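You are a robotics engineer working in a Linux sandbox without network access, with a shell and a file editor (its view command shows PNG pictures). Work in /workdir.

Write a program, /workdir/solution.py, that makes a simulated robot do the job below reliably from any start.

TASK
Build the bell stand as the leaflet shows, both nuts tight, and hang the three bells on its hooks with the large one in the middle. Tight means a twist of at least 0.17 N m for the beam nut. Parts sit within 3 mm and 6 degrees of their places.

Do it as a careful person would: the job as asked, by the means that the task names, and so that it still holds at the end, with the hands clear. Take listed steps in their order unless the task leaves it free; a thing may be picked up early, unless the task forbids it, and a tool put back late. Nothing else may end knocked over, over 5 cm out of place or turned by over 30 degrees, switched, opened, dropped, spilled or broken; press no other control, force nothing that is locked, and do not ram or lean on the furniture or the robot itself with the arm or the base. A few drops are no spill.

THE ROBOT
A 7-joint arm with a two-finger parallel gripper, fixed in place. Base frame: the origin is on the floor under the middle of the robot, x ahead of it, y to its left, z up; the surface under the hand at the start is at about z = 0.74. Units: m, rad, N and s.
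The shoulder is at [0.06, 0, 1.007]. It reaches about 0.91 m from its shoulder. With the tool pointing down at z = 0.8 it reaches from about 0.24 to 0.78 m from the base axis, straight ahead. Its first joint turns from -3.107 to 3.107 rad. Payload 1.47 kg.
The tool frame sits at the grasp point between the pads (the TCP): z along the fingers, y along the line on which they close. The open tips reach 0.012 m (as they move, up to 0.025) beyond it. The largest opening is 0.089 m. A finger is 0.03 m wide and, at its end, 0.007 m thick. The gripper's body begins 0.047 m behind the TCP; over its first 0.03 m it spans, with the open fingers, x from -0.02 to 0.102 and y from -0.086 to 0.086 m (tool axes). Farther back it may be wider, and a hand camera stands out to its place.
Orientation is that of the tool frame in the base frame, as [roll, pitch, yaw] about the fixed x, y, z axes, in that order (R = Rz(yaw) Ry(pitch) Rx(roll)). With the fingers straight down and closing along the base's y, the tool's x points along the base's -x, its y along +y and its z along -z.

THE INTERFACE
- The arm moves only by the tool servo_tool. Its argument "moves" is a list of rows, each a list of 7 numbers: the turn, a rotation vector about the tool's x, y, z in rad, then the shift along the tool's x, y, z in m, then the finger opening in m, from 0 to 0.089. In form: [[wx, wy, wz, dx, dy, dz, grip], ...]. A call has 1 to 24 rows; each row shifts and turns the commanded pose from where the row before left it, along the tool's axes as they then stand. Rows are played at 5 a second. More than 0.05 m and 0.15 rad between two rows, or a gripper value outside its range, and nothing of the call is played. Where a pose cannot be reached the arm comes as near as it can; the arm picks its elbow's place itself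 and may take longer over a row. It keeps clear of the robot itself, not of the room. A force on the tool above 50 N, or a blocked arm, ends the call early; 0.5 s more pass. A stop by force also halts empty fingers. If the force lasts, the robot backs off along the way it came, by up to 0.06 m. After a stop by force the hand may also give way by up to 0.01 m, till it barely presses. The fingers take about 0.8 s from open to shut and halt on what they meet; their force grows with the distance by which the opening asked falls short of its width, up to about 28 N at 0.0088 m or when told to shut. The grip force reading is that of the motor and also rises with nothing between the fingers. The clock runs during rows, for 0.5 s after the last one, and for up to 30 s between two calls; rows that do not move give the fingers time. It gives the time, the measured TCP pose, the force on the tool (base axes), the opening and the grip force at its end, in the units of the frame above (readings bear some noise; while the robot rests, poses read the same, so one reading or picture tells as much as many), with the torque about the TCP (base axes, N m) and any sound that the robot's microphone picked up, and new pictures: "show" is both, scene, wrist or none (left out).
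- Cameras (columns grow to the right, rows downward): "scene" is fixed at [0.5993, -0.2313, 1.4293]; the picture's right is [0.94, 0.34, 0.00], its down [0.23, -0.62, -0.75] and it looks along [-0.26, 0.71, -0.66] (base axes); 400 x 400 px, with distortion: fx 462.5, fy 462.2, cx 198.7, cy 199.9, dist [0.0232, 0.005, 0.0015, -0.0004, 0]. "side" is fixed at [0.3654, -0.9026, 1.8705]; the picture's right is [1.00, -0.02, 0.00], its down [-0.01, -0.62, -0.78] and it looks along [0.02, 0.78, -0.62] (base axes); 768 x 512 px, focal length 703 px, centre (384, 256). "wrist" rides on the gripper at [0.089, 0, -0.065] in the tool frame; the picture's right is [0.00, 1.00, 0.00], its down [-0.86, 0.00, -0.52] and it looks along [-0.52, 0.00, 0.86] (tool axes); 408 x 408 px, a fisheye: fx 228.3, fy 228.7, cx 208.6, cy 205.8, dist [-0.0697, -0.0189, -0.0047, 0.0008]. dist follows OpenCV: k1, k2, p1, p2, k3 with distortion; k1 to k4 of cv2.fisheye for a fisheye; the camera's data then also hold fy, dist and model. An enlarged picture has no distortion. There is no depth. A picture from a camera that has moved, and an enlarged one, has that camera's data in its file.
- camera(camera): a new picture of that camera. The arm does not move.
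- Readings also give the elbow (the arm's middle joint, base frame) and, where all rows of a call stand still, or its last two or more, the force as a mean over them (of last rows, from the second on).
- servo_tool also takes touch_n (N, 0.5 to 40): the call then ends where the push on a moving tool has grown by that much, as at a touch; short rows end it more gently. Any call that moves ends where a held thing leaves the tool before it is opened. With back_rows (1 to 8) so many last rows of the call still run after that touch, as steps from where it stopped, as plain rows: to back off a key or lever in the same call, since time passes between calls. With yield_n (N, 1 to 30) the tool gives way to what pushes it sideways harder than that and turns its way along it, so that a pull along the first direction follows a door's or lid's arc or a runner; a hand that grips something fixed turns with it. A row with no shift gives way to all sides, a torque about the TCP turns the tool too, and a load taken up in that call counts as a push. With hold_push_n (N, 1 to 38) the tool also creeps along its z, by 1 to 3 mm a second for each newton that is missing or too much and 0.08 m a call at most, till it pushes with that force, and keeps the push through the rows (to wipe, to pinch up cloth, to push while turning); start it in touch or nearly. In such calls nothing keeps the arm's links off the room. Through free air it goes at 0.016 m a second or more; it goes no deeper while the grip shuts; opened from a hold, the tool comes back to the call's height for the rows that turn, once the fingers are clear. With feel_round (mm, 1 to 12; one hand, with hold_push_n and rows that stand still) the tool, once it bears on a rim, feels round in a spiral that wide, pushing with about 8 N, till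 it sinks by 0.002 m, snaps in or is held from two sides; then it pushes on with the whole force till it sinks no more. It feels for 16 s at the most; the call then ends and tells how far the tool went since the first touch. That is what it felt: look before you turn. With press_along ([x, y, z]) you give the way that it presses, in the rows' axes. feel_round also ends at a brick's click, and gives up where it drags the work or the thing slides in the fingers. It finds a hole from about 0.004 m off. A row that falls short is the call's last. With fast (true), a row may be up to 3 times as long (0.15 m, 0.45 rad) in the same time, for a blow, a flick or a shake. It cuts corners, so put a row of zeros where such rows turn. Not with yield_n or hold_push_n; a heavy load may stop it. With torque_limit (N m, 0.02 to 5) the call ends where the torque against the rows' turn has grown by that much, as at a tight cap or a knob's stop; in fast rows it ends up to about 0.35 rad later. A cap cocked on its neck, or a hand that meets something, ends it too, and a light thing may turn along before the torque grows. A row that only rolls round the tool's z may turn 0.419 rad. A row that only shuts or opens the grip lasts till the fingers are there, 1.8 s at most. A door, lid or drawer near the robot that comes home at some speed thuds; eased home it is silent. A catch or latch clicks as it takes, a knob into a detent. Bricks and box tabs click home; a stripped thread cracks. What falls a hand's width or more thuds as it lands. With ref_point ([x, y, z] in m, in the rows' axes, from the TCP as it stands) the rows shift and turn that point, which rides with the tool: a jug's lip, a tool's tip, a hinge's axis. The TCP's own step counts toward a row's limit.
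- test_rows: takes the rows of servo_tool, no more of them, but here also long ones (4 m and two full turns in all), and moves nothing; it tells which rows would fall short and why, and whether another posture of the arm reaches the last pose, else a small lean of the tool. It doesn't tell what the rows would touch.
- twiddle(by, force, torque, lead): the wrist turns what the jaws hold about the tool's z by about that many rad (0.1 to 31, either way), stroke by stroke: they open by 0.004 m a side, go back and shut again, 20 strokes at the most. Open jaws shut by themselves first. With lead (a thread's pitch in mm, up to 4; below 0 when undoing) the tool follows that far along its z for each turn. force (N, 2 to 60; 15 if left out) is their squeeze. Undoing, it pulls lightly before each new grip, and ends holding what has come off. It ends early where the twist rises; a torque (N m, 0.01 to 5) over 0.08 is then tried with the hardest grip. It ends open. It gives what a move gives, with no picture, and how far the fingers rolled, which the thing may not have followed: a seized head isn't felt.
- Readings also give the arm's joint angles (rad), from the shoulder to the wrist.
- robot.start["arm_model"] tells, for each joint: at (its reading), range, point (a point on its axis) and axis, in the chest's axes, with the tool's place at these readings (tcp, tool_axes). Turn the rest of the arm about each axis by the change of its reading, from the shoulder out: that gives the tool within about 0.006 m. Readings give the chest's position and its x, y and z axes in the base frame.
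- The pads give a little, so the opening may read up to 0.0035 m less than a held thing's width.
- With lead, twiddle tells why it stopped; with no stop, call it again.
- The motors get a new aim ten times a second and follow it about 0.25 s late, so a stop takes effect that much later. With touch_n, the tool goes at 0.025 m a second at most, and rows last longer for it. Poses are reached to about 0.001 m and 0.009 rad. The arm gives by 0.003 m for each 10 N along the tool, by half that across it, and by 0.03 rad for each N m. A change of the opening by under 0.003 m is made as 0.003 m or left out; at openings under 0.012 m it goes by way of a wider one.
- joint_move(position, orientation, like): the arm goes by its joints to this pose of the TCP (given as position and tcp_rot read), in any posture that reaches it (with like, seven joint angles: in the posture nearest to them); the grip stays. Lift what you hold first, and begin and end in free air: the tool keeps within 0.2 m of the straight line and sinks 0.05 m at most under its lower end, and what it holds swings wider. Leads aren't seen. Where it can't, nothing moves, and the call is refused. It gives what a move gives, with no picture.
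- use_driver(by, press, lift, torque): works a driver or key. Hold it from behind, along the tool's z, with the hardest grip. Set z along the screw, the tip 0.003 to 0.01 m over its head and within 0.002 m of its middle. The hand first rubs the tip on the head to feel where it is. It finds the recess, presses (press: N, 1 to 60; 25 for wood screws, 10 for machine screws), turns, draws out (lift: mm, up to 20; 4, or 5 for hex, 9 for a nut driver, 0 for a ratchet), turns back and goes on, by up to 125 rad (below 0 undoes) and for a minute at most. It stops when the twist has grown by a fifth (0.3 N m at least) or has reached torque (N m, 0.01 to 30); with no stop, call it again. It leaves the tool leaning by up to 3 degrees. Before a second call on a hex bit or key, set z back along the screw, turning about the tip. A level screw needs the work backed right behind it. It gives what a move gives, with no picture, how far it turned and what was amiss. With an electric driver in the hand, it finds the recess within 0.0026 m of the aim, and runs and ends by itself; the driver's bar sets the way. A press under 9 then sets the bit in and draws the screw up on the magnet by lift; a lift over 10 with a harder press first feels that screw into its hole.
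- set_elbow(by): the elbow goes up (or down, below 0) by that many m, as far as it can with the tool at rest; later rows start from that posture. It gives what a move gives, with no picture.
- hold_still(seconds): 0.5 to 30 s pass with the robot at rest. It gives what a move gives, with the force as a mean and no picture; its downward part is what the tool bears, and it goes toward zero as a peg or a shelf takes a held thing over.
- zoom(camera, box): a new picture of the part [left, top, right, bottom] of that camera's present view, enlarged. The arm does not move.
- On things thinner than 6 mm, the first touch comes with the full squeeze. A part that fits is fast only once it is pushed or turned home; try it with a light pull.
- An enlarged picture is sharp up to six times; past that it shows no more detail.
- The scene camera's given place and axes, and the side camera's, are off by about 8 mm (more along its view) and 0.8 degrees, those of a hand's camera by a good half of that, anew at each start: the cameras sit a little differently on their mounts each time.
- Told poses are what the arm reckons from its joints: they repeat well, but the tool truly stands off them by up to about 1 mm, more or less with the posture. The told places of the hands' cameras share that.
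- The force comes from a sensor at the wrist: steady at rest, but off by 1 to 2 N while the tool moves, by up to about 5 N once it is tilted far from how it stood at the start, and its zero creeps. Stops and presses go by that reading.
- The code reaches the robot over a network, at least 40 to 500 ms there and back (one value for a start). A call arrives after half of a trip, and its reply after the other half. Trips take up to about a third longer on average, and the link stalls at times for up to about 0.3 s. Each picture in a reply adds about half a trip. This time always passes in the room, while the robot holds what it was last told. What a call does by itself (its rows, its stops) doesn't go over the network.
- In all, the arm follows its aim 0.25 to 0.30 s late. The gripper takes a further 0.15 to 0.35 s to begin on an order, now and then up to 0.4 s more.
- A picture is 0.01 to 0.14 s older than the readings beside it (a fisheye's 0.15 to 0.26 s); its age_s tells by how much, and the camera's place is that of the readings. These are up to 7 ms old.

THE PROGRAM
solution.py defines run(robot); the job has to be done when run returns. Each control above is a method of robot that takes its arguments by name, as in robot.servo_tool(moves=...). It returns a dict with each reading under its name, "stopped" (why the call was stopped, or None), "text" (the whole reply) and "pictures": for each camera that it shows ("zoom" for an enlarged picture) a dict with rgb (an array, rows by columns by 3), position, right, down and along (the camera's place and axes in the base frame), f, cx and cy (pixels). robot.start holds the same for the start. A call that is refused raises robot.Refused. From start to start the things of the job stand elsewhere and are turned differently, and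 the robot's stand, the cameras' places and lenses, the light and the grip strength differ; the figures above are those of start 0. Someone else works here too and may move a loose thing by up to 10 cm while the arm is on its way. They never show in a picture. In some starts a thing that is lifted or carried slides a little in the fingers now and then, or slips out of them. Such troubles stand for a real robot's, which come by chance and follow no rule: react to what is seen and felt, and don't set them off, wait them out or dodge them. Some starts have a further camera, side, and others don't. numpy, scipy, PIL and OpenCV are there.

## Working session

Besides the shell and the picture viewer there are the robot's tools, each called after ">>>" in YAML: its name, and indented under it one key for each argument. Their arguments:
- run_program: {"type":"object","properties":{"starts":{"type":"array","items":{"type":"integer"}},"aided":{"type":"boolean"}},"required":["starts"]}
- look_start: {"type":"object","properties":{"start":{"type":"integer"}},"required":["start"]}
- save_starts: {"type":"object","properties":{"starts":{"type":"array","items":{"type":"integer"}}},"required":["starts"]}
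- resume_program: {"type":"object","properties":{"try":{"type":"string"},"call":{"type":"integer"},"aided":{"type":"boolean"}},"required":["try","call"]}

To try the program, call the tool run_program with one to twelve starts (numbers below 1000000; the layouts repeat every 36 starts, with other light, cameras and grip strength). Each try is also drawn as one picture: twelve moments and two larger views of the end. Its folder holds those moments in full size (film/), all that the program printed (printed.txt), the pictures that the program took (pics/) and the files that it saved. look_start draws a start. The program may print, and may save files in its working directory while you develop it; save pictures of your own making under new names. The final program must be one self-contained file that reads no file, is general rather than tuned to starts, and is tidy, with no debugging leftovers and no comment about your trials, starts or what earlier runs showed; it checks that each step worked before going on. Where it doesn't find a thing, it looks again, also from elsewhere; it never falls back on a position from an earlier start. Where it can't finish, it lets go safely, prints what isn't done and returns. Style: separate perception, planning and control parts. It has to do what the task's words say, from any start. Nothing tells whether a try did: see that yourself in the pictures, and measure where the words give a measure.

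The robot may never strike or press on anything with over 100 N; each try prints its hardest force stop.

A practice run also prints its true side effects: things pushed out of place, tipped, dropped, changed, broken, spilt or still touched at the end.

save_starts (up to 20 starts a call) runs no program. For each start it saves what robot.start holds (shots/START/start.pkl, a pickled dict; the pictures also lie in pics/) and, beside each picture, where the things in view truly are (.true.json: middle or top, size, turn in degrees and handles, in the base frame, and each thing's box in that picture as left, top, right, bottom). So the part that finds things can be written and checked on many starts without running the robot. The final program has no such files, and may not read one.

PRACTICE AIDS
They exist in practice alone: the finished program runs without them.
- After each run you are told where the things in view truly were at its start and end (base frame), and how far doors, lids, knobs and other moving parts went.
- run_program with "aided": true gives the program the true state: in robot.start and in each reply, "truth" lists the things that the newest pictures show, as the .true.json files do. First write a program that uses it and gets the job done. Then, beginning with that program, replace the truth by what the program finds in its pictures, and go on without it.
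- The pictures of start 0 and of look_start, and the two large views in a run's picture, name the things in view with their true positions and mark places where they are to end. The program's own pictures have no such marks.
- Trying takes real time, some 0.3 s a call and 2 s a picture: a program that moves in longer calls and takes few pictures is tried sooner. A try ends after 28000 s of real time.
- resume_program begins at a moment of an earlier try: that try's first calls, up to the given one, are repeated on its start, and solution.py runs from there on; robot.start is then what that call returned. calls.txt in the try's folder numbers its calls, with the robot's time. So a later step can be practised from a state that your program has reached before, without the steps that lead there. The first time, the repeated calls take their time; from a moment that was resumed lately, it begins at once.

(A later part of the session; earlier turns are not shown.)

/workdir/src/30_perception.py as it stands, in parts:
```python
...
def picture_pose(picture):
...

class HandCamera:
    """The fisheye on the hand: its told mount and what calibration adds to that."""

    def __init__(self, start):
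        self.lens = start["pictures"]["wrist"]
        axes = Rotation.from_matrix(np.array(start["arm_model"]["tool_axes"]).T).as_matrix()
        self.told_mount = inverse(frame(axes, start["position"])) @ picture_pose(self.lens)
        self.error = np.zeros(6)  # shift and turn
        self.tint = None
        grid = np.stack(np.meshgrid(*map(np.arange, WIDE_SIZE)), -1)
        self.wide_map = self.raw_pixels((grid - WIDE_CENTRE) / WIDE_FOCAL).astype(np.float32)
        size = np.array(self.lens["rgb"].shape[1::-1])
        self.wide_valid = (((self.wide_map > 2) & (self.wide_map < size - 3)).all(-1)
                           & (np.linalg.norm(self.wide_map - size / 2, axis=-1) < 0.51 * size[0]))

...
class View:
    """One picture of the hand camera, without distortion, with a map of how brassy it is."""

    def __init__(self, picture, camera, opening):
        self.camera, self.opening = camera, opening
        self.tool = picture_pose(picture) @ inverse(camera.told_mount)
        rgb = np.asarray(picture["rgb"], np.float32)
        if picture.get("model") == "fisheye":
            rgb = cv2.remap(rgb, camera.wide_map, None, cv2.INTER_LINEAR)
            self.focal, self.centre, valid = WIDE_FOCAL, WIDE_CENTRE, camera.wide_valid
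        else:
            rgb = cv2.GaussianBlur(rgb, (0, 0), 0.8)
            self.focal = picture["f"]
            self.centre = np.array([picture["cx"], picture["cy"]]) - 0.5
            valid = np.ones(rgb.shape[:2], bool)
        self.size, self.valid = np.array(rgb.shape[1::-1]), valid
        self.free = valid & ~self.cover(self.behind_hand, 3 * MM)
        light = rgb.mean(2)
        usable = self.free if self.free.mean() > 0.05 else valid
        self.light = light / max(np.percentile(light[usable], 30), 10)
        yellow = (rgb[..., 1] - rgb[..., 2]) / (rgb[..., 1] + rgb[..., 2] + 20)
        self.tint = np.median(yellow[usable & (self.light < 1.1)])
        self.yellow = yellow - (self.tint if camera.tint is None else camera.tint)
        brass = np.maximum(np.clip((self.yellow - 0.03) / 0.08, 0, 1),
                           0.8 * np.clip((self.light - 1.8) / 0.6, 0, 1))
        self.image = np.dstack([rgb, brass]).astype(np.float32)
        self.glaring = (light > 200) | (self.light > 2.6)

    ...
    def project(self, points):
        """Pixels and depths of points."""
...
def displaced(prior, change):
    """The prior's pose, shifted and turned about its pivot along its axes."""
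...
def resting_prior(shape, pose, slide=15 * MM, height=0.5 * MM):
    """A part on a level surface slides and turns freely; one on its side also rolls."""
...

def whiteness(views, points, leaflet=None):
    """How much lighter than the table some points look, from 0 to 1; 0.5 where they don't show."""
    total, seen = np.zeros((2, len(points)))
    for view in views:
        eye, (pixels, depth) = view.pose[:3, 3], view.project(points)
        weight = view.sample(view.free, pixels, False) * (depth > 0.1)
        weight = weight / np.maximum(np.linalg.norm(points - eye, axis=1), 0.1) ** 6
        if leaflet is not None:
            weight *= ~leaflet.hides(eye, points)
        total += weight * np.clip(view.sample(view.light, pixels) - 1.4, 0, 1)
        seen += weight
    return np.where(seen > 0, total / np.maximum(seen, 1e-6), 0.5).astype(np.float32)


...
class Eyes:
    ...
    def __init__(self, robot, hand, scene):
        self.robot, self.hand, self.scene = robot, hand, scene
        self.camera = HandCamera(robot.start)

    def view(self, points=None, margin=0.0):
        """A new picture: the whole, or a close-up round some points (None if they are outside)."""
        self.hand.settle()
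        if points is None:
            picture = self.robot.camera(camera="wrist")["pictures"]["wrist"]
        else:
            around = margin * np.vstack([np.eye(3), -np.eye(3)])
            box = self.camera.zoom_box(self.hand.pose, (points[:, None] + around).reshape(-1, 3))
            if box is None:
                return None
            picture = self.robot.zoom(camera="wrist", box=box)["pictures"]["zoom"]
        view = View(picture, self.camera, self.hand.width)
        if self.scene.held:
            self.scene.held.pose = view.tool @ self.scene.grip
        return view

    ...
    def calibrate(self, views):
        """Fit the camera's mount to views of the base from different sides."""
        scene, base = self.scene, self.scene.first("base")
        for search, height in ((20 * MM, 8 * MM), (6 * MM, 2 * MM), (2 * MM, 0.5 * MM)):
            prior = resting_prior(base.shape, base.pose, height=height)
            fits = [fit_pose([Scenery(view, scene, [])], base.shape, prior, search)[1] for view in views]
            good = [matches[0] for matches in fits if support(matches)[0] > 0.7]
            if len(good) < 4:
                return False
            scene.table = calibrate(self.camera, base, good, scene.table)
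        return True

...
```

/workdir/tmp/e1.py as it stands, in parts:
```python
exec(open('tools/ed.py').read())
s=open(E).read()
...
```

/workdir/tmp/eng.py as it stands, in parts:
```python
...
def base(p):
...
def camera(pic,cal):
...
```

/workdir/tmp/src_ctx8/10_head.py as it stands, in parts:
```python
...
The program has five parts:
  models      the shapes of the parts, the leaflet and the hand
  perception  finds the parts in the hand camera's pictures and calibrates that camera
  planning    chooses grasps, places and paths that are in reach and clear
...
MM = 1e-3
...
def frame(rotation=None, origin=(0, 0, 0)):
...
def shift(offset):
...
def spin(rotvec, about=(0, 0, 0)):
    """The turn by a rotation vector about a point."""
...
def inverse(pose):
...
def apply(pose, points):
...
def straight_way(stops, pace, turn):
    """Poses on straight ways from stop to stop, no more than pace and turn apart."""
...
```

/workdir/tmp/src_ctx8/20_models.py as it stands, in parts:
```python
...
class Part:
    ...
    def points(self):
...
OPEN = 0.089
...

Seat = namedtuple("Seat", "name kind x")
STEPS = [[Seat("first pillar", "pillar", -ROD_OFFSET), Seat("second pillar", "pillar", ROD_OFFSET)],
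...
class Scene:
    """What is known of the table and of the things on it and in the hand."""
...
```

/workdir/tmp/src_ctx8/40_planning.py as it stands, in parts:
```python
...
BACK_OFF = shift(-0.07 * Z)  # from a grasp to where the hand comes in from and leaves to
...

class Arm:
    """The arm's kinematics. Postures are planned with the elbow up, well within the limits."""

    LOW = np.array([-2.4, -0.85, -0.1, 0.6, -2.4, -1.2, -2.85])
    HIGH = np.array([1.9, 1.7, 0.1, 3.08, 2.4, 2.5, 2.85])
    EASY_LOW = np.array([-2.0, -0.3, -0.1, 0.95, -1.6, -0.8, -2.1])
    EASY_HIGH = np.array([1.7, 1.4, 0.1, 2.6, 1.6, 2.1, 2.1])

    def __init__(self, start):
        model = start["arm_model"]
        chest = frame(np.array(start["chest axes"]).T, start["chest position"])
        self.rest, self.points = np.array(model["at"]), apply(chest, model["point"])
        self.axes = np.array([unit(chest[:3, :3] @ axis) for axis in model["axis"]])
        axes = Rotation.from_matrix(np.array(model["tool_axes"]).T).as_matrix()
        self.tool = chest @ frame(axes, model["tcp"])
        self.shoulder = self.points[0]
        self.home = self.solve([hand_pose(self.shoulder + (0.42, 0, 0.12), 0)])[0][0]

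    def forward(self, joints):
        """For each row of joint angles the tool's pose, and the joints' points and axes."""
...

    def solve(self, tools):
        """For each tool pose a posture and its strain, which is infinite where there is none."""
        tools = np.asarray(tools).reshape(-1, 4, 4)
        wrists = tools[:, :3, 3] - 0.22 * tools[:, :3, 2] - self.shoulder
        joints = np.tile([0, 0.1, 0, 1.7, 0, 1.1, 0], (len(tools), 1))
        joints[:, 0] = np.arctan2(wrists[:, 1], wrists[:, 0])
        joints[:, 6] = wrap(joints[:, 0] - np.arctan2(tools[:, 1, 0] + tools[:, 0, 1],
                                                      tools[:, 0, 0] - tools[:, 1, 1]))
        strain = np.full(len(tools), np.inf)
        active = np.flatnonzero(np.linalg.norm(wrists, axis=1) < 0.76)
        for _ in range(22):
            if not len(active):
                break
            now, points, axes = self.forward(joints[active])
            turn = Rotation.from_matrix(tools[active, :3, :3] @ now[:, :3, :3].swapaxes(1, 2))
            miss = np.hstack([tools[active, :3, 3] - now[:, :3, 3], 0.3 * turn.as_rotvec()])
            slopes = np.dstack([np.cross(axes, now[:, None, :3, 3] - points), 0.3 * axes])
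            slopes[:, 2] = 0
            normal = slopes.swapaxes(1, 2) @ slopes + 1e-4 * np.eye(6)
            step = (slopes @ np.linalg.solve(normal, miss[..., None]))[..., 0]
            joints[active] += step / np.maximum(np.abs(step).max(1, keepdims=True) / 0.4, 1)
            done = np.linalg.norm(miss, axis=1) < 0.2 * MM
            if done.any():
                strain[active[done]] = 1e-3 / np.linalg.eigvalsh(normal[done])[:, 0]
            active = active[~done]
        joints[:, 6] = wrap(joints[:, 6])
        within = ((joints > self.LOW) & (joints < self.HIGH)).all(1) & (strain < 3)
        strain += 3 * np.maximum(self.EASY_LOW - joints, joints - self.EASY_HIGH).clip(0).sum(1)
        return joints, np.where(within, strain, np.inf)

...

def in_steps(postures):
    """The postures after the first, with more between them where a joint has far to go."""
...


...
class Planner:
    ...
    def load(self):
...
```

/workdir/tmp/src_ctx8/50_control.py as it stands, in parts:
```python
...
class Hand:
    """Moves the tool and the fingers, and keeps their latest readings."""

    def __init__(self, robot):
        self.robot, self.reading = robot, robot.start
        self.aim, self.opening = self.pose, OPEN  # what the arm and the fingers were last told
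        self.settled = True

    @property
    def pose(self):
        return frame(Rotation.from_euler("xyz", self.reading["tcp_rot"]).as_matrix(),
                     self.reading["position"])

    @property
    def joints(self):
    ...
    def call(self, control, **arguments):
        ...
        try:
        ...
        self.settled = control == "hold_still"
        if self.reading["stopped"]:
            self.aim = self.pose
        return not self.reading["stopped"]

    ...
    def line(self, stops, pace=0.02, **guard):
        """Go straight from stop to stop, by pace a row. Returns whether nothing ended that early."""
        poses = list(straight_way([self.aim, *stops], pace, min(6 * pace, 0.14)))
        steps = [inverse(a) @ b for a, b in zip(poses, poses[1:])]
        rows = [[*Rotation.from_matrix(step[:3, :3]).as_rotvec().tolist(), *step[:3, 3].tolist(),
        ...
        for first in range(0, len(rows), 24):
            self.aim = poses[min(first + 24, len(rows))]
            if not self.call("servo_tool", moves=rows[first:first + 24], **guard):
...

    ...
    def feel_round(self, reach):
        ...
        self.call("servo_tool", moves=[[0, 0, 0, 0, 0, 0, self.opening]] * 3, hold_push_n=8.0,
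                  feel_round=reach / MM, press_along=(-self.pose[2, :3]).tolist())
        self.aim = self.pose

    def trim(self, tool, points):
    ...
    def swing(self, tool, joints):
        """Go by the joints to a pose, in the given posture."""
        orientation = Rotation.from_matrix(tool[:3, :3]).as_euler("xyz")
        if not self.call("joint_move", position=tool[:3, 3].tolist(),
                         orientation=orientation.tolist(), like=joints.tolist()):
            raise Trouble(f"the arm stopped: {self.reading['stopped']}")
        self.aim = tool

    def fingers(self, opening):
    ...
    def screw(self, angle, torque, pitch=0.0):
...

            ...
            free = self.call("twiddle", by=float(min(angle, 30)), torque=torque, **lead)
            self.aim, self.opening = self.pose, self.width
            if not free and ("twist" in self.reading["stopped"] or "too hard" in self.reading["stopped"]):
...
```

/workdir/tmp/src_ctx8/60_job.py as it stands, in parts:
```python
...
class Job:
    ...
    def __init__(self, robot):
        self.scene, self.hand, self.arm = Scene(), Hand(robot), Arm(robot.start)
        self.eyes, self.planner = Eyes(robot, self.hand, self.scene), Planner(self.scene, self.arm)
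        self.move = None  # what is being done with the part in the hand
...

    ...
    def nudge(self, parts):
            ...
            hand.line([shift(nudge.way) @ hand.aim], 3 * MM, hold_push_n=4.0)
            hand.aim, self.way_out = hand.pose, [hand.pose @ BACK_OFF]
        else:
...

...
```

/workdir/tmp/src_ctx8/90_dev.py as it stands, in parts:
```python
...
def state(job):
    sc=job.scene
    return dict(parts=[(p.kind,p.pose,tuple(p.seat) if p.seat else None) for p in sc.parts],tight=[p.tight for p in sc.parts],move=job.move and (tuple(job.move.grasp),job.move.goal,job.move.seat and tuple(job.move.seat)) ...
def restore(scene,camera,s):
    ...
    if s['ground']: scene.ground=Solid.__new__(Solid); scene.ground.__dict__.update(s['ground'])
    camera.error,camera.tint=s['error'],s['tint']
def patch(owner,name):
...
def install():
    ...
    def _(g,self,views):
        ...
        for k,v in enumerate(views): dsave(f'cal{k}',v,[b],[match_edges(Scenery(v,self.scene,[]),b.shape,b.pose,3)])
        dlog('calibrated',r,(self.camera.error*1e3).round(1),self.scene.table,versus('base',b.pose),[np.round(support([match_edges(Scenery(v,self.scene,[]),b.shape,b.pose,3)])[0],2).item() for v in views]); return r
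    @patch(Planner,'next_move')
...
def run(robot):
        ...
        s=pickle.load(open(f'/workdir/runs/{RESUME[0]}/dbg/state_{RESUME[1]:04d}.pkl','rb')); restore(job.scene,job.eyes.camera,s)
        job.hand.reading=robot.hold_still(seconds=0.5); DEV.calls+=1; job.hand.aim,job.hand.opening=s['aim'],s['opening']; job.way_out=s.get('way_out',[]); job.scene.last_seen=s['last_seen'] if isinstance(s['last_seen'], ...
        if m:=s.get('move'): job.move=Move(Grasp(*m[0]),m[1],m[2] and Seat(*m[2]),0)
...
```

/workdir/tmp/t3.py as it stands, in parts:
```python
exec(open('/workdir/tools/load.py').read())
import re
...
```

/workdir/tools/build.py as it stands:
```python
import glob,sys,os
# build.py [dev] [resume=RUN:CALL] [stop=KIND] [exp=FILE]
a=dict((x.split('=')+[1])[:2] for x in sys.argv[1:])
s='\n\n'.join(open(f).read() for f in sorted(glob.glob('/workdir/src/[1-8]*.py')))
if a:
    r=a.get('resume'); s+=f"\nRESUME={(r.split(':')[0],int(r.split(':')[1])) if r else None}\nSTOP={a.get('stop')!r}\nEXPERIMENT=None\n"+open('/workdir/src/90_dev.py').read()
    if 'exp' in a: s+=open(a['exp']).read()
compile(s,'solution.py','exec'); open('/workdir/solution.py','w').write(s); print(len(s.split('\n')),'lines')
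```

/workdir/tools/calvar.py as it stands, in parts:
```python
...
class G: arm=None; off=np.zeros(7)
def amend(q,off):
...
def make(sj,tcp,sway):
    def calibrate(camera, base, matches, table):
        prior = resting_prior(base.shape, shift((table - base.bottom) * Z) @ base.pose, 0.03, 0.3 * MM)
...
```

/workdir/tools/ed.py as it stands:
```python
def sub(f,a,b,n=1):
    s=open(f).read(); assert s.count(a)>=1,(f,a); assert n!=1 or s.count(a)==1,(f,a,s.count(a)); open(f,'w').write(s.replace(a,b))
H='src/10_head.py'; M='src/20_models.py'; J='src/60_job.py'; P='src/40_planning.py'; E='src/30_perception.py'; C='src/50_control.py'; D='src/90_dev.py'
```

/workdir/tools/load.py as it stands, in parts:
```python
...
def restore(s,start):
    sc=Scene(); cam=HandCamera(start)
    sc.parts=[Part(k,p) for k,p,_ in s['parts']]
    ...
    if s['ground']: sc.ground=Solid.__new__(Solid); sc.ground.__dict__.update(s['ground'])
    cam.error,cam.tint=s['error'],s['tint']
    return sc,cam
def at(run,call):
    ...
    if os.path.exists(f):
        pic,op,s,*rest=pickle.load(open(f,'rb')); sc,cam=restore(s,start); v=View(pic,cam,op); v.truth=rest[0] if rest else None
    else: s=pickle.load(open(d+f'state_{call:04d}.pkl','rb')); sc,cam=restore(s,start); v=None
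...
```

```bash
cd /workdir; export OPENBLAS_NUM_THREADS=1; cat > tmp/e2.py <<'EOF'
exec(open('tools/ed.py').read())
# move the Arm class to the models
p=open(P).read(); a=p.index('class Arm:'); b=p.index('def in_steps')
arm=p[a:b]; open(P,'w').write(p[:a]+p[b:])
sub(M,'Seat = namedtuple("Seat", "name kind x")',arm+'Seat = namedtuple("Seat", "name kind x")')
sub(M,'''        self.shoulder = self.points[0]
''','''        self.shoulder = self.points[0]
        self.offsets = np.zeros(7)  # how far the joints truly stand off their readings
''')
sub(M,'''    def solve(self, tools):
        """For each tool pose a posture and its strain''','''    def amend(self, tool, joints, sign=1):
        """The true pose for a told one near a posture; with sign -1, the told for a true one."""
        told, true = self.forward(np.array([joints, joints + sign * self.offsets]))[0]
        return frame(true[:3, :3] @ told[:3, :3].T @ tool[:3, :3], (tool + true - told)[:3, 3])

    def solve(self, tools):
        """For each tool pose a posture and its strain''')
sub(M,'''        within = ((joints > self.LOW) & (joints < self.HIGH)).all(1) & (strain < 3)
''','''        within = ((joints > self.LOW) & (joints < self.HIGH)).all(1) & (strain < 3)
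        within &= joints[:, 0] + 0.3 * np.clip(joints[:, 1] - 0.5, 0, 0.4) < self.HIGH[0]  # the robot's mast
''')
sub(H,'the shapes of the parts, the leaflet and the hand',"the shapes of the parts, the leaflet and the hand, and the arm's kinematics")
sub(H,'and calibrates that camera','and calibrates camera and arm')
sub(E,'''    def __init__(self, start):
        self.lens = start["pictures"]["wrist"]''','''    def __init__(self, start, arm):
        self.lens, self.arm = start["pictures"]["wrist"], arm''')
sub(E,'''    def __init__(self, picture, camera, opening):
        self.camera, self.opening = camera, opening
        self.tool = picture_pose(picture) @ inverse(camera.told_mount)
''','''    def __init__(self, picture, camera, opening, joints):
        self.camera, self.opening, self.joints = camera, opening, joints
        self.told_tool = picture_pose(picture) @ inverse(camera.told_mount)
        self.tool = camera.arm.amend(self.told_tool, joints)
''')
s=open(E).read()
a=s.index('def calibrate(camera'); b=s.index('def whiteness')
s=s[:a]+'''def calibrate(camera, base, views, matches, table):
    """Fit the camera's mount, the joints' offsets and the base's pose to its edges in some views.

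    Each view is allowed a little play. Returns the table's height; the rest is set in place.
    """
    prior = resting_prior(base.shape, shift((table - base.bottom) * Z) @ base.pose, 0.03, 0.3 * MM)
    sigmas = np.concatenate([np.repeat([6 * MM, 0.01], 3), [2 * MM], prior.sigmas, [0.004] * 5,
                             *[np.repeat([0.12 * MM, 0.0005], 3)] * len(matches)])

    def settle(values):
        camera.error, camera.arm.offsets = values[:6], np.pad(values[13:18], 1)
        base.pose = shift(values[6] * Z) @ displaced(prior, values[7:13])
        for view in views:
            view.tool = camera.arm.amend(view.told_tool, view.joints)
        return table + values[6]

    def misses(scaled):
        values = scaled * sigmas
        settle(values)
        rows = [scaled] + [(view.tool - view.told_tool)[:3, 3] / (1.5 * MM) for view in views]
        for match, play in zip(matches, values[18:].reshape(-1, 6)):
            pose = shift(play[:3]) @ spin(play[3:], match.view.tool[:3, 3]) @ base.pose
            pixels, depth = match.view.project(apply(pose, match.points))
            miss = ((pixels - match.pixels) * match.normals).sum(1) * depth / match.view.focal
            weights = match.weights / (1 + match.offsets ** 2)
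            rows.append(miss / (0.15 * MM) * np.sqrt(6 * weights / max(weights.sum(), 20)))
        return np.concatenate(rows)

    return settle(least_squares(misses, np.zeros(len(sigmas)), method="lm").x * sigmas)


'''+s[b:]
open(E,'w').write(s)
sub(E,'calibrate(self.camera, base, good, scene.table)','calibrate(self.camera, base, views, good, scene.table)')
sub(E,'''"""Fit the camera's mount to views of the base from different sides."""''','''"""Calibrate on views of the base from different sides. Returns whether they served."""''')
sub(E,'HandCamera(robot.start)','HandCamera(robot.start, hand.arm)')
sub(E,'View(picture, self.camera, self.hand.width)','View(picture, self.camera, self.hand.width, self.hand.joints)')
sub(C,'''    def __init__(self, robot):
        self.robot, self.reading = robot, robot.start
        self.aim, self.opening = self.pose, OPEN  # what the arm and the fingers were last told
        self.settled = True

    @property
    def pose(self):
        return frame(Rotation.from_euler("xyz", self.reading["tcp_rot"]).as_matrix(),
                     self.reading["position"])
''','''    def __init__(self, robot, arm):
        self.robot, self.arm, self.reading = robot, arm, robot.start
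        self.order, self.opening = self.told_pose, OPEN  # what the arm and the fingers were last told
        self.settled = True

    @property
    def told_pose(self):
        return frame(Rotation.from_euler("xyz", self.reading["tcp_rot"]).as_matrix(),
                     self.reading["position"])

    @property
    def pose(self):
        return self.arm.amend(self.told_pose, self.joints)

    @property
    def aim(self):
        """The pose at which the arm is trying to hold the tool."""
        return self.arm.amend(self.order, self.joints)
''')
sub(C,'''        if self.reading["stopped"]:
            self.aim = self.pose
''','''        if self.reading["stopped"] or "hold_push_n" in arguments or control == "twiddle":
            self.order = self.told_pose
''')
sub(C,'''        poses = list(straight_way([self.aim, *stops], pace, min(6 * pace, 0.14)))
''','''        stops = [self.arm.amend(stop, self.joints, -1) for stop in stops]
        poses = list(straight_way([self.order, *stops], pace, min(6 * pace, 0.14)))
''')
sub(C,'self.aim = poses[min(first + 24, len(rows))]','self.order = poses[min(first + 24, len(rows))]')
sub(C,'''press_along=(-self.pose[2, :3]).tolist())
        self.aim = self.pose
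''','''press_along=(-self.pose[2, :3]).tolist())
''')
sub(C,'''        orientation = Rotation.from_matrix(tool[:3, :3]).as_euler("xyz")
''','''        tool = self.arm.amend(tool, joints, -1)
        orientation = Rotation.from_matrix(tool[:3, :3]).as_euler("xyz")
''')
sub(C,'        self.aim = tool\n','        self.order = tool\n')
sub(C,'self.aim, self.opening = self.pose, self.width','self.opening = self.width')
sub(J,'''        self.scene, self.hand, self.arm = Scene(), Hand(robot), Arm(robot.start)
''','''        self.scene, self.arm = Scene(), Arm(robot.start)
        self.hand = Hand(robot, self.arm)
''')
sub(J,'hand.aim, self.way_out = hand.pose, [hand.pose @ BACK_OFF]','self.way_out = [hand.pose @ BACK_OFF]')
sub(D,"aim=job.hand.aim,","aim=job.hand.order,offsets=job.arm.offsets.copy(),")
sub(D,"job.hand.aim,job.hand.opening=s['aim']","job.hand.order,job.hand.opening=s['aim']")
sub(D,"    camera.error,camera.tint=s['error'],s['tint']","    camera.error,camera.tint=s['error'],s['tint']; camera.arm.offsets=s.get('offsets',np.zeros(7))")
sub(D,"(self.camera.error*1e3).round(1),self.scene.table,","(self.camera.error*1e3).round(1),(self.camera.arm.offsets[1:6]*1e3).round(1),round(self.scene.table,4),")
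sub('tools/load.py','HandCamera(start)','HandCamera(start,Arm(start))')
sub('tools/load.py',"    cam.error,cam.tint=s['error'],s['tint']","    cam.error,cam.tint=s['error'][:6],s['tint']; cam.arm.offsets=s.get('offsets',np.zeros(7))")
sub('tools/load.py','View(pic,cam,op)',"View(pic,cam,op,s['joints'])")
EOF
python3 tmp/e2.py; grep -n "\.aim *=\|\.aim,.*=" src/*.py exp/*.py tools/*.py | cut -c1-160; python3 tmp/t3.py 026_start37 | cut -c1-200 | grep -v position; cat tools/kin2.py
```

```text
026_start37 [  1.9  -1.4   0.8 -11.1  -7.8 -10.1] 0.74 [0.4454 0.1723 0.8189] 85.9721867625266 0.01895079530822303
  view [0.53 0.22 1.11] f 429 c [223. 294.] shift [-0.1 -0.1 -0.6] turn [ 0.03  0.02 -0.07] [  0.91 205.  ] rms 0.38
  view [0.35 0.02 1.06] f 374 c [222. 292.] shift [-0.2  0.   0.6] turn [-0.11  0.08 -0.09] [  0.97 183.8 ] rms 0.44
  view [0.54 0.13 1.1 ] f 395 c [222. 289.] shift [ 0.2  0.2 -0. ] turn [-0.08 -0.06  0.07] [  0.97 188.3 ] rms 0.42
  view [0.39 0.27 1.1 ] f 400 c [218. 303.] shift [ 0.2 -0.2  0.2] turn [ 0.11  0.05 -0.02] [  0.98 224.  ] rms 0.35
  view [0.36 0.34 1.06] f 386 c [189. 289.] shift [-0.2 -0.   0.3] turn [0.11 0.07 0.11] [  0.98 187.9 ] rms 0.38
  view [0.4  0.09 1.1 ] f 392 c [198. 299.] shift [0.1 0.1 0.1] turn [-0.13  0.08  0.03] [  0.98 219.  ] rms 0.42
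exec(open('/workdir/tools/kin.py').read().split("def dry(")[0])
def dry(st,sc,draw=None):
    arm=Arm(st); pl=Planner(sc,arm); q=arm.home.copy(); out=[]; T=time.time(); tot=np.zeros(2)
    for step in STEPS:
        while True:
            seats=[x for x in step if not sc.in_seat(x)]
            if not seats: break
            parts=[p for p in sc.loose() if p.kind in {x.kind for x in seats}]
            try:
                part,mv=pl.next_move(parts,seats,q) or 1/0; tool=part.pose@inverse(mv.grasp.grip)
                pl.path(q,tool@BACK_OFF,mv.grasp.opening); stops=pl.way_to_goal(part,mv); info=''
                if not mv.grasp.drag:
                    sc.held,sc.grip=part,mv.grasp.grip
                    w=pl.low_way(LIFT@tool,stops[0],round(mv.grasp.width,3))
                    if w is None: pl.path(arm.solve([LIFT@tool])[0][0],stops[0],round(mv.grasp.width,3)); info='NOLOW'
                    else:
                        ps=[Part(part.kind,x@sc.grip) for x in straight_way([LIFT@tool]+w,0.005,1)]; h=np.array([p.points[:,2].min()-sc.table for p in ps]); c=np.array([p.centre for p in ps]); ds=np.linalg.norm(np.diff(c,axis=0),axis=1)
                        info=f'{ds.sum()*100:.0f}/{ds[h[1:]>.04].sum()*100:.0f}'; tot+=(ds.sum(),ds[h[1:]>.04].sum())
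                    sc.held=None
            except Trouble as e:
                out.append(f'!!!FAIL {seats[0].kind} {e}'); return out,time.time()-T
            out.append(f"{part.kind[:2]}{'D' if mv.grasp.drag else ''}{'' if mv.seat else 'T'}:{info}")
            part.pose=mv.goal if mv.seat else pl.at_rest(mv.goal); part.seat=mv.seat; q=arm.solve([stops[-1]@BACK_OFF])[0][0]
            if len(out)>20: return out+['!!!LOOP'],0
    return out+[str(tot.round(2))],time.time()-T
for s in map(int,sys.argv[1:]):
    st,sc=layout(s); o,t=dry(st,sc); print(s,' '.join(o),round(t),flush=True)
```

```bash
cd /workdir; export OPENBLAS_NUM_THREADS=1; (timeout 570 python3 tools/kin2.py $(seq 0 12) > tmp/o1.txt 2>&1 &  timeout 570 python3 tools/kin2.py $(seq 13 25) > tmp/o2.txt 2>&1; wait); cat tmp/o1.txt tmp/o2.txt | sed -E 's/:[0-9]+\/[0-9]+//g' | cut -c1-200
```

```text
0 pi pi be nuT nu nuT nuT nu sm la sm [2.99 1.11] 7
1 pi pi be nuT nu nuT nu sm la sm [4.38 2.22] 8
2 pi pi be nuT nu nuT nuT nu la sm sm [2.88 1.38] 9
3 pi pi be nuT nu nuT nuT nu la sm sm [3.52 1.09] 7
4 pi pi be nuT nu nuT nuT nu sm la sm [2.97 1.56] 8
5 pi pi be nuT nu nuT nuT nu sm la sm [3.44 1.43] 8
6 pi pi be nuT:NOLOW nu nuT nu sm la sm [2.83 1.54] 7
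7 pi pi be nuT nu nuT nuT nu sm la sm [3.53 1.61] 10
8 pi pi be nuT nu nuT nu la sm sm [3.29 1.43] 7
9 pi pi be nuT nu nuT nu sm la sm [3.36 1.17] 6
10 pi pi be nuT nu nuT nuT nu sm sm la [4.36 2.29] 8
11 pi pi beDT: be nuT nuT:NOLOW nu nuDT: nuT nu la sm sm [3.73 1.97] 10
12 pi pi be nuT nu nuDT: nuT nu sm la sm [4.52 2.39] 9
13 pi pi beDT: be nuT nuT nu nuT nuT nu la sm sm [3.29 1.47] 13
14 pi pi be nuT nu nuT nu la sm sm [3.57 1.54] 8
15 pi pi be nuT nu nuT nuT nu sm la sm [3.43 1.9 ] 8
16 pi pi be nuT nu nuT nuT:NOLOW nu sm la sm [3.87 1.84] 8
17 pi pi be nuT nu nuT nu sm la sm [3.22 1.3 ] 8
18 pi pi be nuT nu nuT nu sm la sm [3.32 1.45] 8
19 pi pi be nuT nu nuT nu sm la sm [3.18 1.5 ] 7
20 pi pi be nuT nuT nu nuT nuT nu sm la sm [3.54 1.56] 13
21 pi pi be nuT nu nuT nuT nu sm la sm [3.42 1.75] 13
22 pi pi be nuT nu nuT nu sm sm la [4.59 2.78] 8
23 pi pi be nuT nu nuT nu sm la sm [3.89 1.63] 6
24 pi pi beDT: be nuT nu nuT nuT:NOLOW nu sm sm la [3.72 1.36] 9
25 pi pi beDT: be nuT nuT nu nuT nuT nu sm la sm [3.81 1.96] 12
```

```bash
cd /workdir; python3 tools/build.py dev
```

```text
2709 lines
```

>>> run_program:
  starts: [37,25,48,49,50,51,52,53,54,55,56,57]
  aided: true

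```text
start 37: the program ran to its end; ended at 1074 s after 401 calls; force stops 0; side effects: none; picture: runs/027_start37/film.png
truly, at the start (base frame, m): bell stand base middle [0.445, 0.173, 0.813], turned 86.0 degrees; hook beam middle [0.619, 0.503, 0.762], turned 163.0 degrees; brass pillar middle [0.692, 0.377, 0.792], turned -6.0 degrees; brass pillar middle [0.42, 0.557, 0.792], turned 134.0 degrees; small bell middle [0.374, -0.013, 0.77], turned -167.0 degrees; large bell middle [0.59, -0.251, 0.775], turned -84.0 degrees; small bell middle [0.458, -0.081, 0.77], turned 26.0 degrees; beam nut middle [0.36, 0.174, 0.752], turned 141.0 degrees; beam nut middle [0.373, 0.459, 0.752], turned -168.0 degrees; bell stand leaflet middle [0.649, 0.108, 0.873], turned -91.0 degrees
truly, at the end (base frame, m): bell stand base middle [0.445, 0.173, 0.813], turned 86.0 degrees; hook beam middle [0.429, 0.175, 0.89], turned -94.0 degrees; brass pillar middle [0.438, 0.078, 0.816], turned -24.0 degrees; brass pillar middle [0.452, 0.268, 0.816], turned 69.0 degrees; small bell middle [0.415, 0.121, 0.847], turned -94.0 degrees; large bell middle [0.419, 0.176, 0.842], turned -94.0 degrees; small bell middle [0.422, 0.23, 0.847], turned 86.0 degrees; beam nut middle [0.451, 0.268, 0.894], turned -63.0 degrees; beam nut middle [0.438, 0.078, 0.894], turned 114.0 degrees; bell stand leaflet middle [0.649, 0.108, 0.873], turned -91.0 degrees
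[243] ex nut 0.97 [-4, 85, 12] 92
The stand is built and the bells hang.

start 25: the program ran to its end; ended at 1276 s after 462 calls; force stops 0; side effects: none; picture: runs/027_start25/film.png
truly, at the start (base frame, m): bell stand base middle [0.514, 0.325, 0.813], turned 97.0 degrees; hook beam middle [0.689, 0.446, 0.762], turned 121.0 degrees; brass pillar middle [0.462, 0.526, 0.792], turned -157.0 degrees; brass pillar middle [0.423, 0.283, 0.792], turned 86.0 degrees; small bell middle [0.513, 0.084, 0.77], turned 29.0 degrees; large bell middle [0.604, -0.17, 0.775], turned 10.0 degrees; small bell middle [0.501, -0.103, 0.77], turned -149.0 degrees; beam nut middle [0.445, 0.137, 0.752], turned 43.0 degrees; beam nut middle [0.594, 0.147, 0.752], turned 139.0 degrees
truly, at the end (base frame, m): bell stand base middle [0.514, 0.325, 0.813], turned 97.0 degrees; hook beam middle [0.499, 0.323, 0.89], turned -83.0 degrees; brass pillar middle [0.503, 0.419, 0.816], turned 149.0 degrees; brass pillar middle [0.526, 0.231, 0.816], turned 19.0 degrees; small bell middle [0.495, 0.267, 0.847], turned 97.0 degrees; large bell middle [0.489, 0.321, 0.842], turned 97.0 degrees; small bell middle [0.481, 0.376, 0.847], turned -83.0 degrees; beam nut middle [0.525, 0.23, 0.894], turned -87.0 degrees; beam nut middle [0.503, 0.419, 0.894], turned 118.0 degrees
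[114] the fingers missed the beam.
[153] ex beam 0.99 [105, -183, 22] 0
The stand is built and the bells hang.

start 48: the program ran to its end; ended at 1126 s after 448 calls; force stops 0; side effects: none; picture: runs/027_start48/film.png
truly, at the start (base frame, m): bell stand base middle [0.507, 0.186, 0.813], turned 166.0 degrees; hook beam middle [0.666, 0.586, 0.762], turned -122.0 degrees; brass pillar middle [0.434, 0.574, 0.792], turned 125.0 degrees; brass pillar middle [0.376, 0.338, 0.792], turned 159.0 degrees; small bell middle [0.507, 0.042, 0.77], turned 57.0 degrees; large bell middle [0.465, -0.07, 0.775], turned -128.0 degrees; small bell middle [0.581, -0.063, 0.77], turned -15.0 degrees; beam nut middle [0.601, 0.296, 0.752], turned -107.0 degrees; beam nut middle [0.398, 0.442, 0.752], turned -64.0 degrees; bell stand leaflet middle [0.744, 0.11, 0.873], turned -90.0 degrees
truly, at the end (base frame, m): bell stand base middle [0.507, 0.186, 0.813], turned 166.0 degrees; hook beam middle [0.512, 0.202, 0.89], turned 166.0 degrees; brass pillar middle [0.599, 0.163, 0.816], turned 34.0 degrees; brass pillar middle [0.415, 0.209, 0.816], turned -125.0 degrees; small bell middle [0.568, 0.199, 0.847], turned 166.0 degrees; large bell middle [0.515, 0.212, 0.842], turned -16.0 degrees; small bell middle [0.461, 0.226, 0.847], turned 166.0 degrees; beam nut middle [0.599, 0.163, 0.894], turned -87.0 degrees; beam nut middle [0.415, 0.209, 0.894], turned 76.0 degrees; bell stand leaflet middle [0.744, 0.11, 0.873], turned -90.0 degrees
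[101] the pillar has left the hand.
[133] ex pillar 0.92 [-95, 0, 77] 0
The stand is built and the bells hang.

start 49: the program ran to its end; ended at 1025 s after 417 calls; force stops 0; side effects: none; picture: runs/027_start49/film.png
truly, at the start (base frame, m): bell stand base middle [0.255, 0.555, 0.813], turned 127.0 degrees; hook beam middle [0.117, 0.79, 0.762], turned 153.0 degrees; brass pillar middle [0.128, 0.502, 0.792], turned 22.0 degrees; brass pillar middle [0.045, 0.535, 0.792], turned 41.0 degrees; small bell middle [0.252, 0.362, 0.77], turned -90.0 degrees; large bell middle [0.469, 0.343, 0.775], turned 154.0 degrees; small bell middle [0.204, 0.439, 0.77], turned 94.0 degrees; beam nut middle [0.029, 0.724, 0.752], turned 128.0 degrees; beam nut middle [0.075, 0.621, 0.752], turned 2.0 degrees; bell stand leaflet middle [0.448, 0.604, 0.873], turned -45.0 degrees
truly, at the end (base frame, m): bell stand base middle [0.255, 0.555, 0.813], turned 127.0 degrees; hook beam middle [0.242, 0.545, 0.89], turned -53.0 degrees; brass pillar middle [0.312, 0.479, 0.816], turned 45.0 degrees; brass pillar middle [0.197, 0.63, 0.816], turned -47.0 degrees; small bell middle [0.201, 0.582, 0.847], turned -53.0 degrees; large bell middle [0.234, 0.539, 0.842], turned 128.0 degrees; small bell middle [0.268, 0.495, 0.847], turned 127.0 degrees; beam nut middle [0.312, 0.479, 0.894], turned 66.0 degrees; beam nut middle [0.197, 0.63, 0.894], turned 149.0 degrees; bell stand leaflet middle [0.448, 0.604, 0.873], turned -45.0 degrees
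The stand is built and the bells hang.

start 50: the program ran to its end; ended at 1128 s after 412 calls; force stops 0; side effects: none; picture: runs/027_start50/film.png
truly, at the start (base frame, m): bell stand base middle [0.376, 0.456, 0.813], turned -44.0 degrees; hook beam middle [0.2, 0.649, 0.762], turned -45.0 degrees; brass pillar middle [0.295, 0.634, 0.792], turned -52.0 degrees; brass pillar middle [-0.016, 0.629, 0.792], turned 21.0 degrees; small bell middle [0.319, 0.342, 0.77], turned 117.0 degrees; large bell middle [0.383, 0.287, 0.775], turned 164.0 degrees; small bell middle [0.473, 0.313, 0.77], turned 72.0 degrees; beam nut middle [0.176, 0.507, 0.752], turned -55.0 degrees; beam nut middle [0.025, 0.58, 0.752], turned -132.0 degrees; bell stand leaflet middle [0.554, 0.498, 0.873], turned -45.0 degrees
truly, at the end (base frame, m): bell stand base middle [0.376, 0.457, 0.813], turned -44.0 degrees; hook beam middle [0.364, 0.445, 0.89], turned -44.0 degrees; brass pillar middle [0.307, 0.522, 0.816], turned -37.0 degrees; brass pillar middle [0.445, 0.391, 0.816], turned 58.0 degrees; small bell middle [0.317, 0.476, 0.847], turned 136.0 degrees; large bell middle [0.357, 0.438, 0.842], turned 136.0 degrees; small bell middle [0.397, 0.4, 0.847], turned -44.0 degrees; beam nut middle [0.307, 0.522, 0.894], turned -46.0 degrees; beam nut middle [0.444, 0.391, 0.894], turned -56.0 degrees; bell stand leaflet middle [0.554, 0.498, 0.873], turned -45.0 degrees
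[151] stopped in row 9: the arm was blocked (arm n
[154] stopped in row 1: the arm was blocked (arm n
[157] stopped in row 1: the arm was blocked (arm n
[160] stopped in row 4: the arm was blocked (arm n
[163] stopped in row 3: the arm was blocked (arm n
[166] stopped in row 6: the arm was blocked (arm n
[259] ex nut 0.99 [178, 102, 12] 93
The stand is built and the bells hang.

start 51: the program ran to its end; ended at 1068 s after 415 calls; force stops 0; side effects: none; picture: runs/027_start51/film.png
truly, at the start (base frame, m): bell stand base middle [0.251, 0.391, 0.813], turned -171.0 degrees; hook beam middle [0.192, 0.792, 0.762], turned 124.0 degrees; brass pillar middle [0.02, 0.578, 0.792], turned -129.0 degrees; brass pillar middle [0.05, 0.465, 0.792], turned 42.0 degrees; small bell middle [0.16, 0.516, 0.77], turned -91.0 degrees; large bell middle [0.37, 0.266, 0.775], turned -114.0 degrees; small bell middle [0.436, 0.316, 0.77], turned 156.0 degrees; beam nut middle [0.201, 0.647, 0.752], turned -14.0 degrees; beam nut middle [0.083, 0.542, 0.752], turned -23.0 degrees
truly, at the end (base frame, m): bell stand base middle [0.251, 0.39, 0.813], turned -171.0 degrees; hook beam middle [0.249, 0.407, 0.89], turned -171.0 degrees; brass pillar middle [0.345, 0.405, 0.816], turned -104.0 degrees; brass pillar middle [0.157, 0.376, 0.816], turned -69.0 degrees; small bell middle [0.193, 0.408, 0.847], turned 9.0 degrees; large bell middle [0.248, 0.417, 0.842], turned 9.0 degrees; small bell middle [0.301, 0.427, 0.847], turned 9.0 degrees; beam nut middle [0.345, 0.405, 0.894], turned 127.0 degrees; beam nut middle [0.158, 0.376, 0.894], turned -17.0 degrees
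[178] ex small bell 0.94 [8, 135, 30] 0
The stand is built and the bells hang.

start 52: the program ran to its end; ended at 1043 s after 428 calls; force stops 0; side effects: none; picture: runs/027_start52/film.png
truly, at the start (base frame, m): bell stand base middle [0.46, 0.272, 0.813], turned 87.0 degrees; hook beam middle [0.591, 0.568, 0.762], turned 99.0 degrees; brass pillar middle [0.373, 0.625, 0.792], turned -20.0 degrees; brass pillar middle [0.376, 0.428, 0.792], turned -130.0 degrees; small bell middle [0.458, 0.036, 0.77], turned 8.0 degrees; large bell middle [0.36, -0.004, 0.775], turned 86.0 degrees; small bell middle [0.328, 0.171, 0.77], turned 108.0 degrees; beam nut middle [0.6, 0.338, 0.752], turned -30.0 degrees; beam nut middle [0.294, 0.467, 0.752], turned -65.0 degrees
truly, at the end (base frame, m): bell stand base middle [0.459, 0.272, 0.813], turned 87.0 degrees; hook beam middle [0.443, 0.274, 0.89], turned -93.0 degrees; brass pillar middle [0.464, 0.367, 0.816], turned -127.0 degrees; brass pillar middle [0.454, 0.177, 0.816], turned -103.0 degrees; small bell middle [0.435, 0.329, 0.847], turned 87.0 degrees; large bell middle [0.432, 0.274, 0.842], turned -93.0 degrees; small bell middle [0.43, 0.219, 0.847], turned 87.0 degrees; beam nut middle [0.464, 0.367, 0.894], turned 116.0 degrees; beam nut middle [0.455, 0.177, 0.894], turned -49.0 degrees; bell stand leaflet middle [0.635, 0.07, 0.873], turned -87.0 degrees
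[329] the fingers missed the large bell.
[364] ex large bell 0.96 [-341, 151, 35] 0
The stand is built and the bells hang.

start 53: the program ran to its end; ended at 972 s after 367 calls; force stops 0; side effects: none; picture: runs/027_start53/film.png
truly, at the start (base frame, m): bell stand base middle [0.341, 0.534, 0.813], turned -50.0 degrees; hook beam middle [0.118, 0.761, 0.762], turned 156.0 degrees; brass pillar middle [0.06, 0.642, 0.792], turned -34.0 degrees; brass pillar middle [0.306, 0.426, 0.792], turned 67.0 degrees; small bell middle [0.428, 0.283, 0.77], turned -150.0 degrees; large bell middle [0.367, 0.366, 0.775], turned 41.0 degrees; small bell middle [0.179, 0.552, 0.77], turned -163.0 degrees; beam nut middle [0.218, 0.466, 0.752], turned -124.0 degrees; beam nut middle [0.17, 0.433, 0.752], turned -151.0 degrees; bell stand leaflet middle [0.537, 0.578, 0.873], turned -43.0 degrees
truly, at the end (base frame, m): bell stand base middle [0.341, 0.534, 0.813], turned -51.0 degrees; hook beam middle [0.328, 0.524, 0.89], turned -51.0 degrees; brass pillar middle [0.28, 0.607, 0.816], turned 21.0 degrees; brass pillar middle [0.401, 0.46, 0.816], turned -41.0 degrees; small bell middle [0.285, 0.56, 0.847], turned -50.0 degrees; large bell middle [0.319, 0.517, 0.842], turned 130.0 degrees; small bell middle [0.355, 0.475, 0.847], turned 129.0 degrees; beam nut middle [0.28, 0.607, 0.894], turned -131.0 degrees; beam nut middle [0.401, 0.46, 0.894], turned -9.0 degrees; bell stand leaflet middle [0.537, 0.578, 0.873], turned -43.0 degrees
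The stand is built and the bells hang.

start 54: the program ran to its end; ended at 1014 s after 375 calls; force stops 0; side effects: none; picture: runs/027_start54/film.png
truly, at the start (base frame, m): bell stand base middle [0.37, 0.462, 0.813], turned -46.0 degrees; hook beam middle [0.23, 0.769, 0.762], turned 24.0 degrees; brass pillar middle [0.16, 0.555, 0.792], turned -99.0 degrees; brass pillar middle [0.286, 0.613, 0.792], turned 174.0 degrees; small bell middle [0.388, 0.319, 0.77], turned 116.0 degrees; large bell middle [0.466, 0.185, 0.775], turned -13.0 degrees; small bell middle [0.266, 0.414, 0.77], turned -84.0 degrees; beam nut middle [0.134, 0.516, 0.752], turned 136.0 degrees; beam nut middle [0.236, 0.569, 0.752], turned -172.0 degrees
truly, at the end (base frame, m): bell stand base middle [0.37, 0.462, 0.813], turned -46.0 degrees; hook beam middle [0.357, 0.452, 0.89], turned -47.0 degrees; brass pillar middle [0.435, 0.393, 0.816], turned -101.0 degrees; brass pillar middle [0.304, 0.531, 0.816], turned 143.0 degrees; small bell middle [0.312, 0.484, 0.847], turned 133.0 degrees; large bell middle [0.349, 0.444, 0.842], turned -46.0 degrees; small bell middle [0.388, 0.404, 0.847], turned -46.0 degrees; beam nut middle [0.304, 0.531, 0.894], turned -1.0 degrees; beam nut middle [0.435, 0.393, 0.894], turned -77.0 degrees; bell stand leaflet middle [0.562, 0.516, 0.873], turned -39.0 degrees
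The stand is built and the bells hang.

start 55: the program ran to its end; ended at 1202 s after 437 calls; force stops 0; side effects: none; picture: runs/027_start55/film.png
truly, at the start (base frame, m): bell stand base middle [0.524, 0.165, 0.813], turned 90.0 degrees; hook beam middle [0.604, 0.496, 0.762], turned -179.0 degrees; brass pillar middle [0.435, 0.592, 0.792], turned 75.0 degrees; brass pillar middle [0.358, 0.363, 0.792], turned 92.0 degrees; small bell middle [0.422, 0.266, 0.77], turned 96.0 degrees; large bell middle [0.418, 0.066, 0.775], turned -23.0 degrees; small bell middle [0.396, 0.18, 0.77], turned 166.0 degrees; beam nut middle [0.487, 0.351, 0.752], turned 78.0 degrees; beam nut middle [0.482, 0.414, 0.752], turned -92.0 degrees
truly, at the end (base frame, m): bell stand base middle [0.523, 0.165, 0.813], turned 90.0 degrees; hook beam middle [0.508, 0.166, 0.89], turned -90.0 degrees; brass pillar middle [0.524, 0.26, 0.816], turned -32.0 degrees; brass pillar middle [0.523, 0.07, 0.816], turned 17.0 degrees; small bell middle [0.497, 0.112, 0.847], turned 90.0 degrees; large bell middle [0.497, 0.166, 0.842], turned -90.0 degrees; small bell middle [0.497, 0.221, 0.847], turned 90.0 degrees; beam nut middle [0.523, 0.07, 0.894], turned 91.0 degrees; beam nut middle [0.524, 0.26, 0.894], turned -30.0 degrees; bell stand leaflet middle [0.696, 0.12, 0.873], turned -89.0 degrees
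[148] ex beam 0.99 [354, -10, 22] 0
[282] ex nut 0.95 [248, 43, 12] 92
The stand is built and the bells hang.

start 56: the program ran to its end; ended at 1125 s after 383 calls; force stops 0; side effects: none; picture: runs/027_start56/film.png
truly, at the start (base frame, m): bell stand base middle [0.441, 0.263, 0.813], turned -63.0 degrees; hook beam middle [0.478, 0.568, 0.762], turned 90.0 degrees; brass pillar middle [0.292, 0.377, 0.792], turned -131.0 degrees; brass pillar middle [0.666, 0.433, 0.792], turned -62.0 degrees; small bell middle [0.278, 0.191, 0.77], turned -76.0 degrees; large bell middle [0.325, -0.068, 0.775], turned 169.0 degrees; small bell middle [0.473, 0.072, 0.77], turned -47.0 degrees; beam nut middle [0.311, 0.26, 0.752], turned 70.0 degrees; beam nut middle [0.34, 0.489, 0.752], turned 67.0 degrees; bell stand leaflet middle [0.646, 0.156, 0.873], turned -89.0 degrees
truly, at the end (base frame, m): bell stand base middle [0.44, 0.263, 0.813], turned -63.0 degrees; hook beam middle [0.426, 0.256, 0.89], turned -63.0 degrees; brass pillar middle [0.483, 0.178, 0.816], turned -105.0 degrees; brass pillar middle [0.397, 0.348, 0.816], turned -66.0 degrees; small bell middle [0.442, 0.203, 0.847], turned -63.0 degrees; large bell middle [0.417, 0.252, 0.842], turned -63.0 degrees; small bell middle [0.392, 0.301, 0.847], turned -63.0 degrees; beam nut middle [0.397, 0.348, 0.894], turned -70.0 degrees; beam nut middle [0.483, 0.178, 0.894], turned -96.0 degrees; bell stand leaflet middle [0.646, 0.156, 0.873], turned -89.0 degrees
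The stand is built and the bells hang.

start 57: the program ran to its end; ended at 1302 s after 510 calls; force stops 0; side effects: none; picture: runs/027_start57/film.png
truly, at the start (base frame, m): bell stand base middle [0.308, 0.491, 0.813], turned -29.0 degrees; hook beam middle [0.23, 0.796, 0.762], turned -85.0 degrees; brass pillar middle [0.059, 0.67, 0.792], turned -40.0 degrees; brass pillar middle [0.247, 0.395, 0.792], turned -109.0 degrees; small bell middle [0.547, 0.219, 0.77], turned 37.0 degrees; large bell middle [0.407, 0.29, 0.775], turned 103.0 degrees; small bell middle [0.454, 0.223, 0.77], turned 58.0 degrees; beam nut middle [0.189, 0.364, 0.752], turned 41.0 degrees; beam nut middle [0.161, 0.436, 0.752], turned 135.0 degrees; bell stand leaflet middle [0.498, 0.56, 0.873], turned -45.0 degrees
truly, at the end (base frame, m): bell stand base middle [0.308, 0.491, 0.813], turned -29.0 degrees; hook beam middle [0.302, 0.477, 0.89], turned -29.0 degrees; brass pillar middle [0.391, 0.444, 0.816], turned 170.0 degrees; brass pillar middle [0.225, 0.537, 0.816], turned 78.0 degrees; small bell middle [0.249, 0.495, 0.847], turned 151.0 degrees; large bell middle [0.297, 0.468, 0.842], turned 151.0 degrees; small bell middle [0.345, 0.441, 0.847], turned 151.0 degrees; beam nut middle [0.225, 0.537, 0.894], turned -44.0 degrees; beam nut middle [0.391, 0.444, 0.894], turned -9.0 degrees; bell stand leaflet middle [0.498, 0.56, 0.873], turned -45.0 degrees
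[69] stopped in row 24: the held thing left the t
[86] ex pillar 0.55 [-80, 104, 12] 93
[473] ex small bell 0.95 [-158, 112, 30] 0
The stand is built and the bells hang.
```

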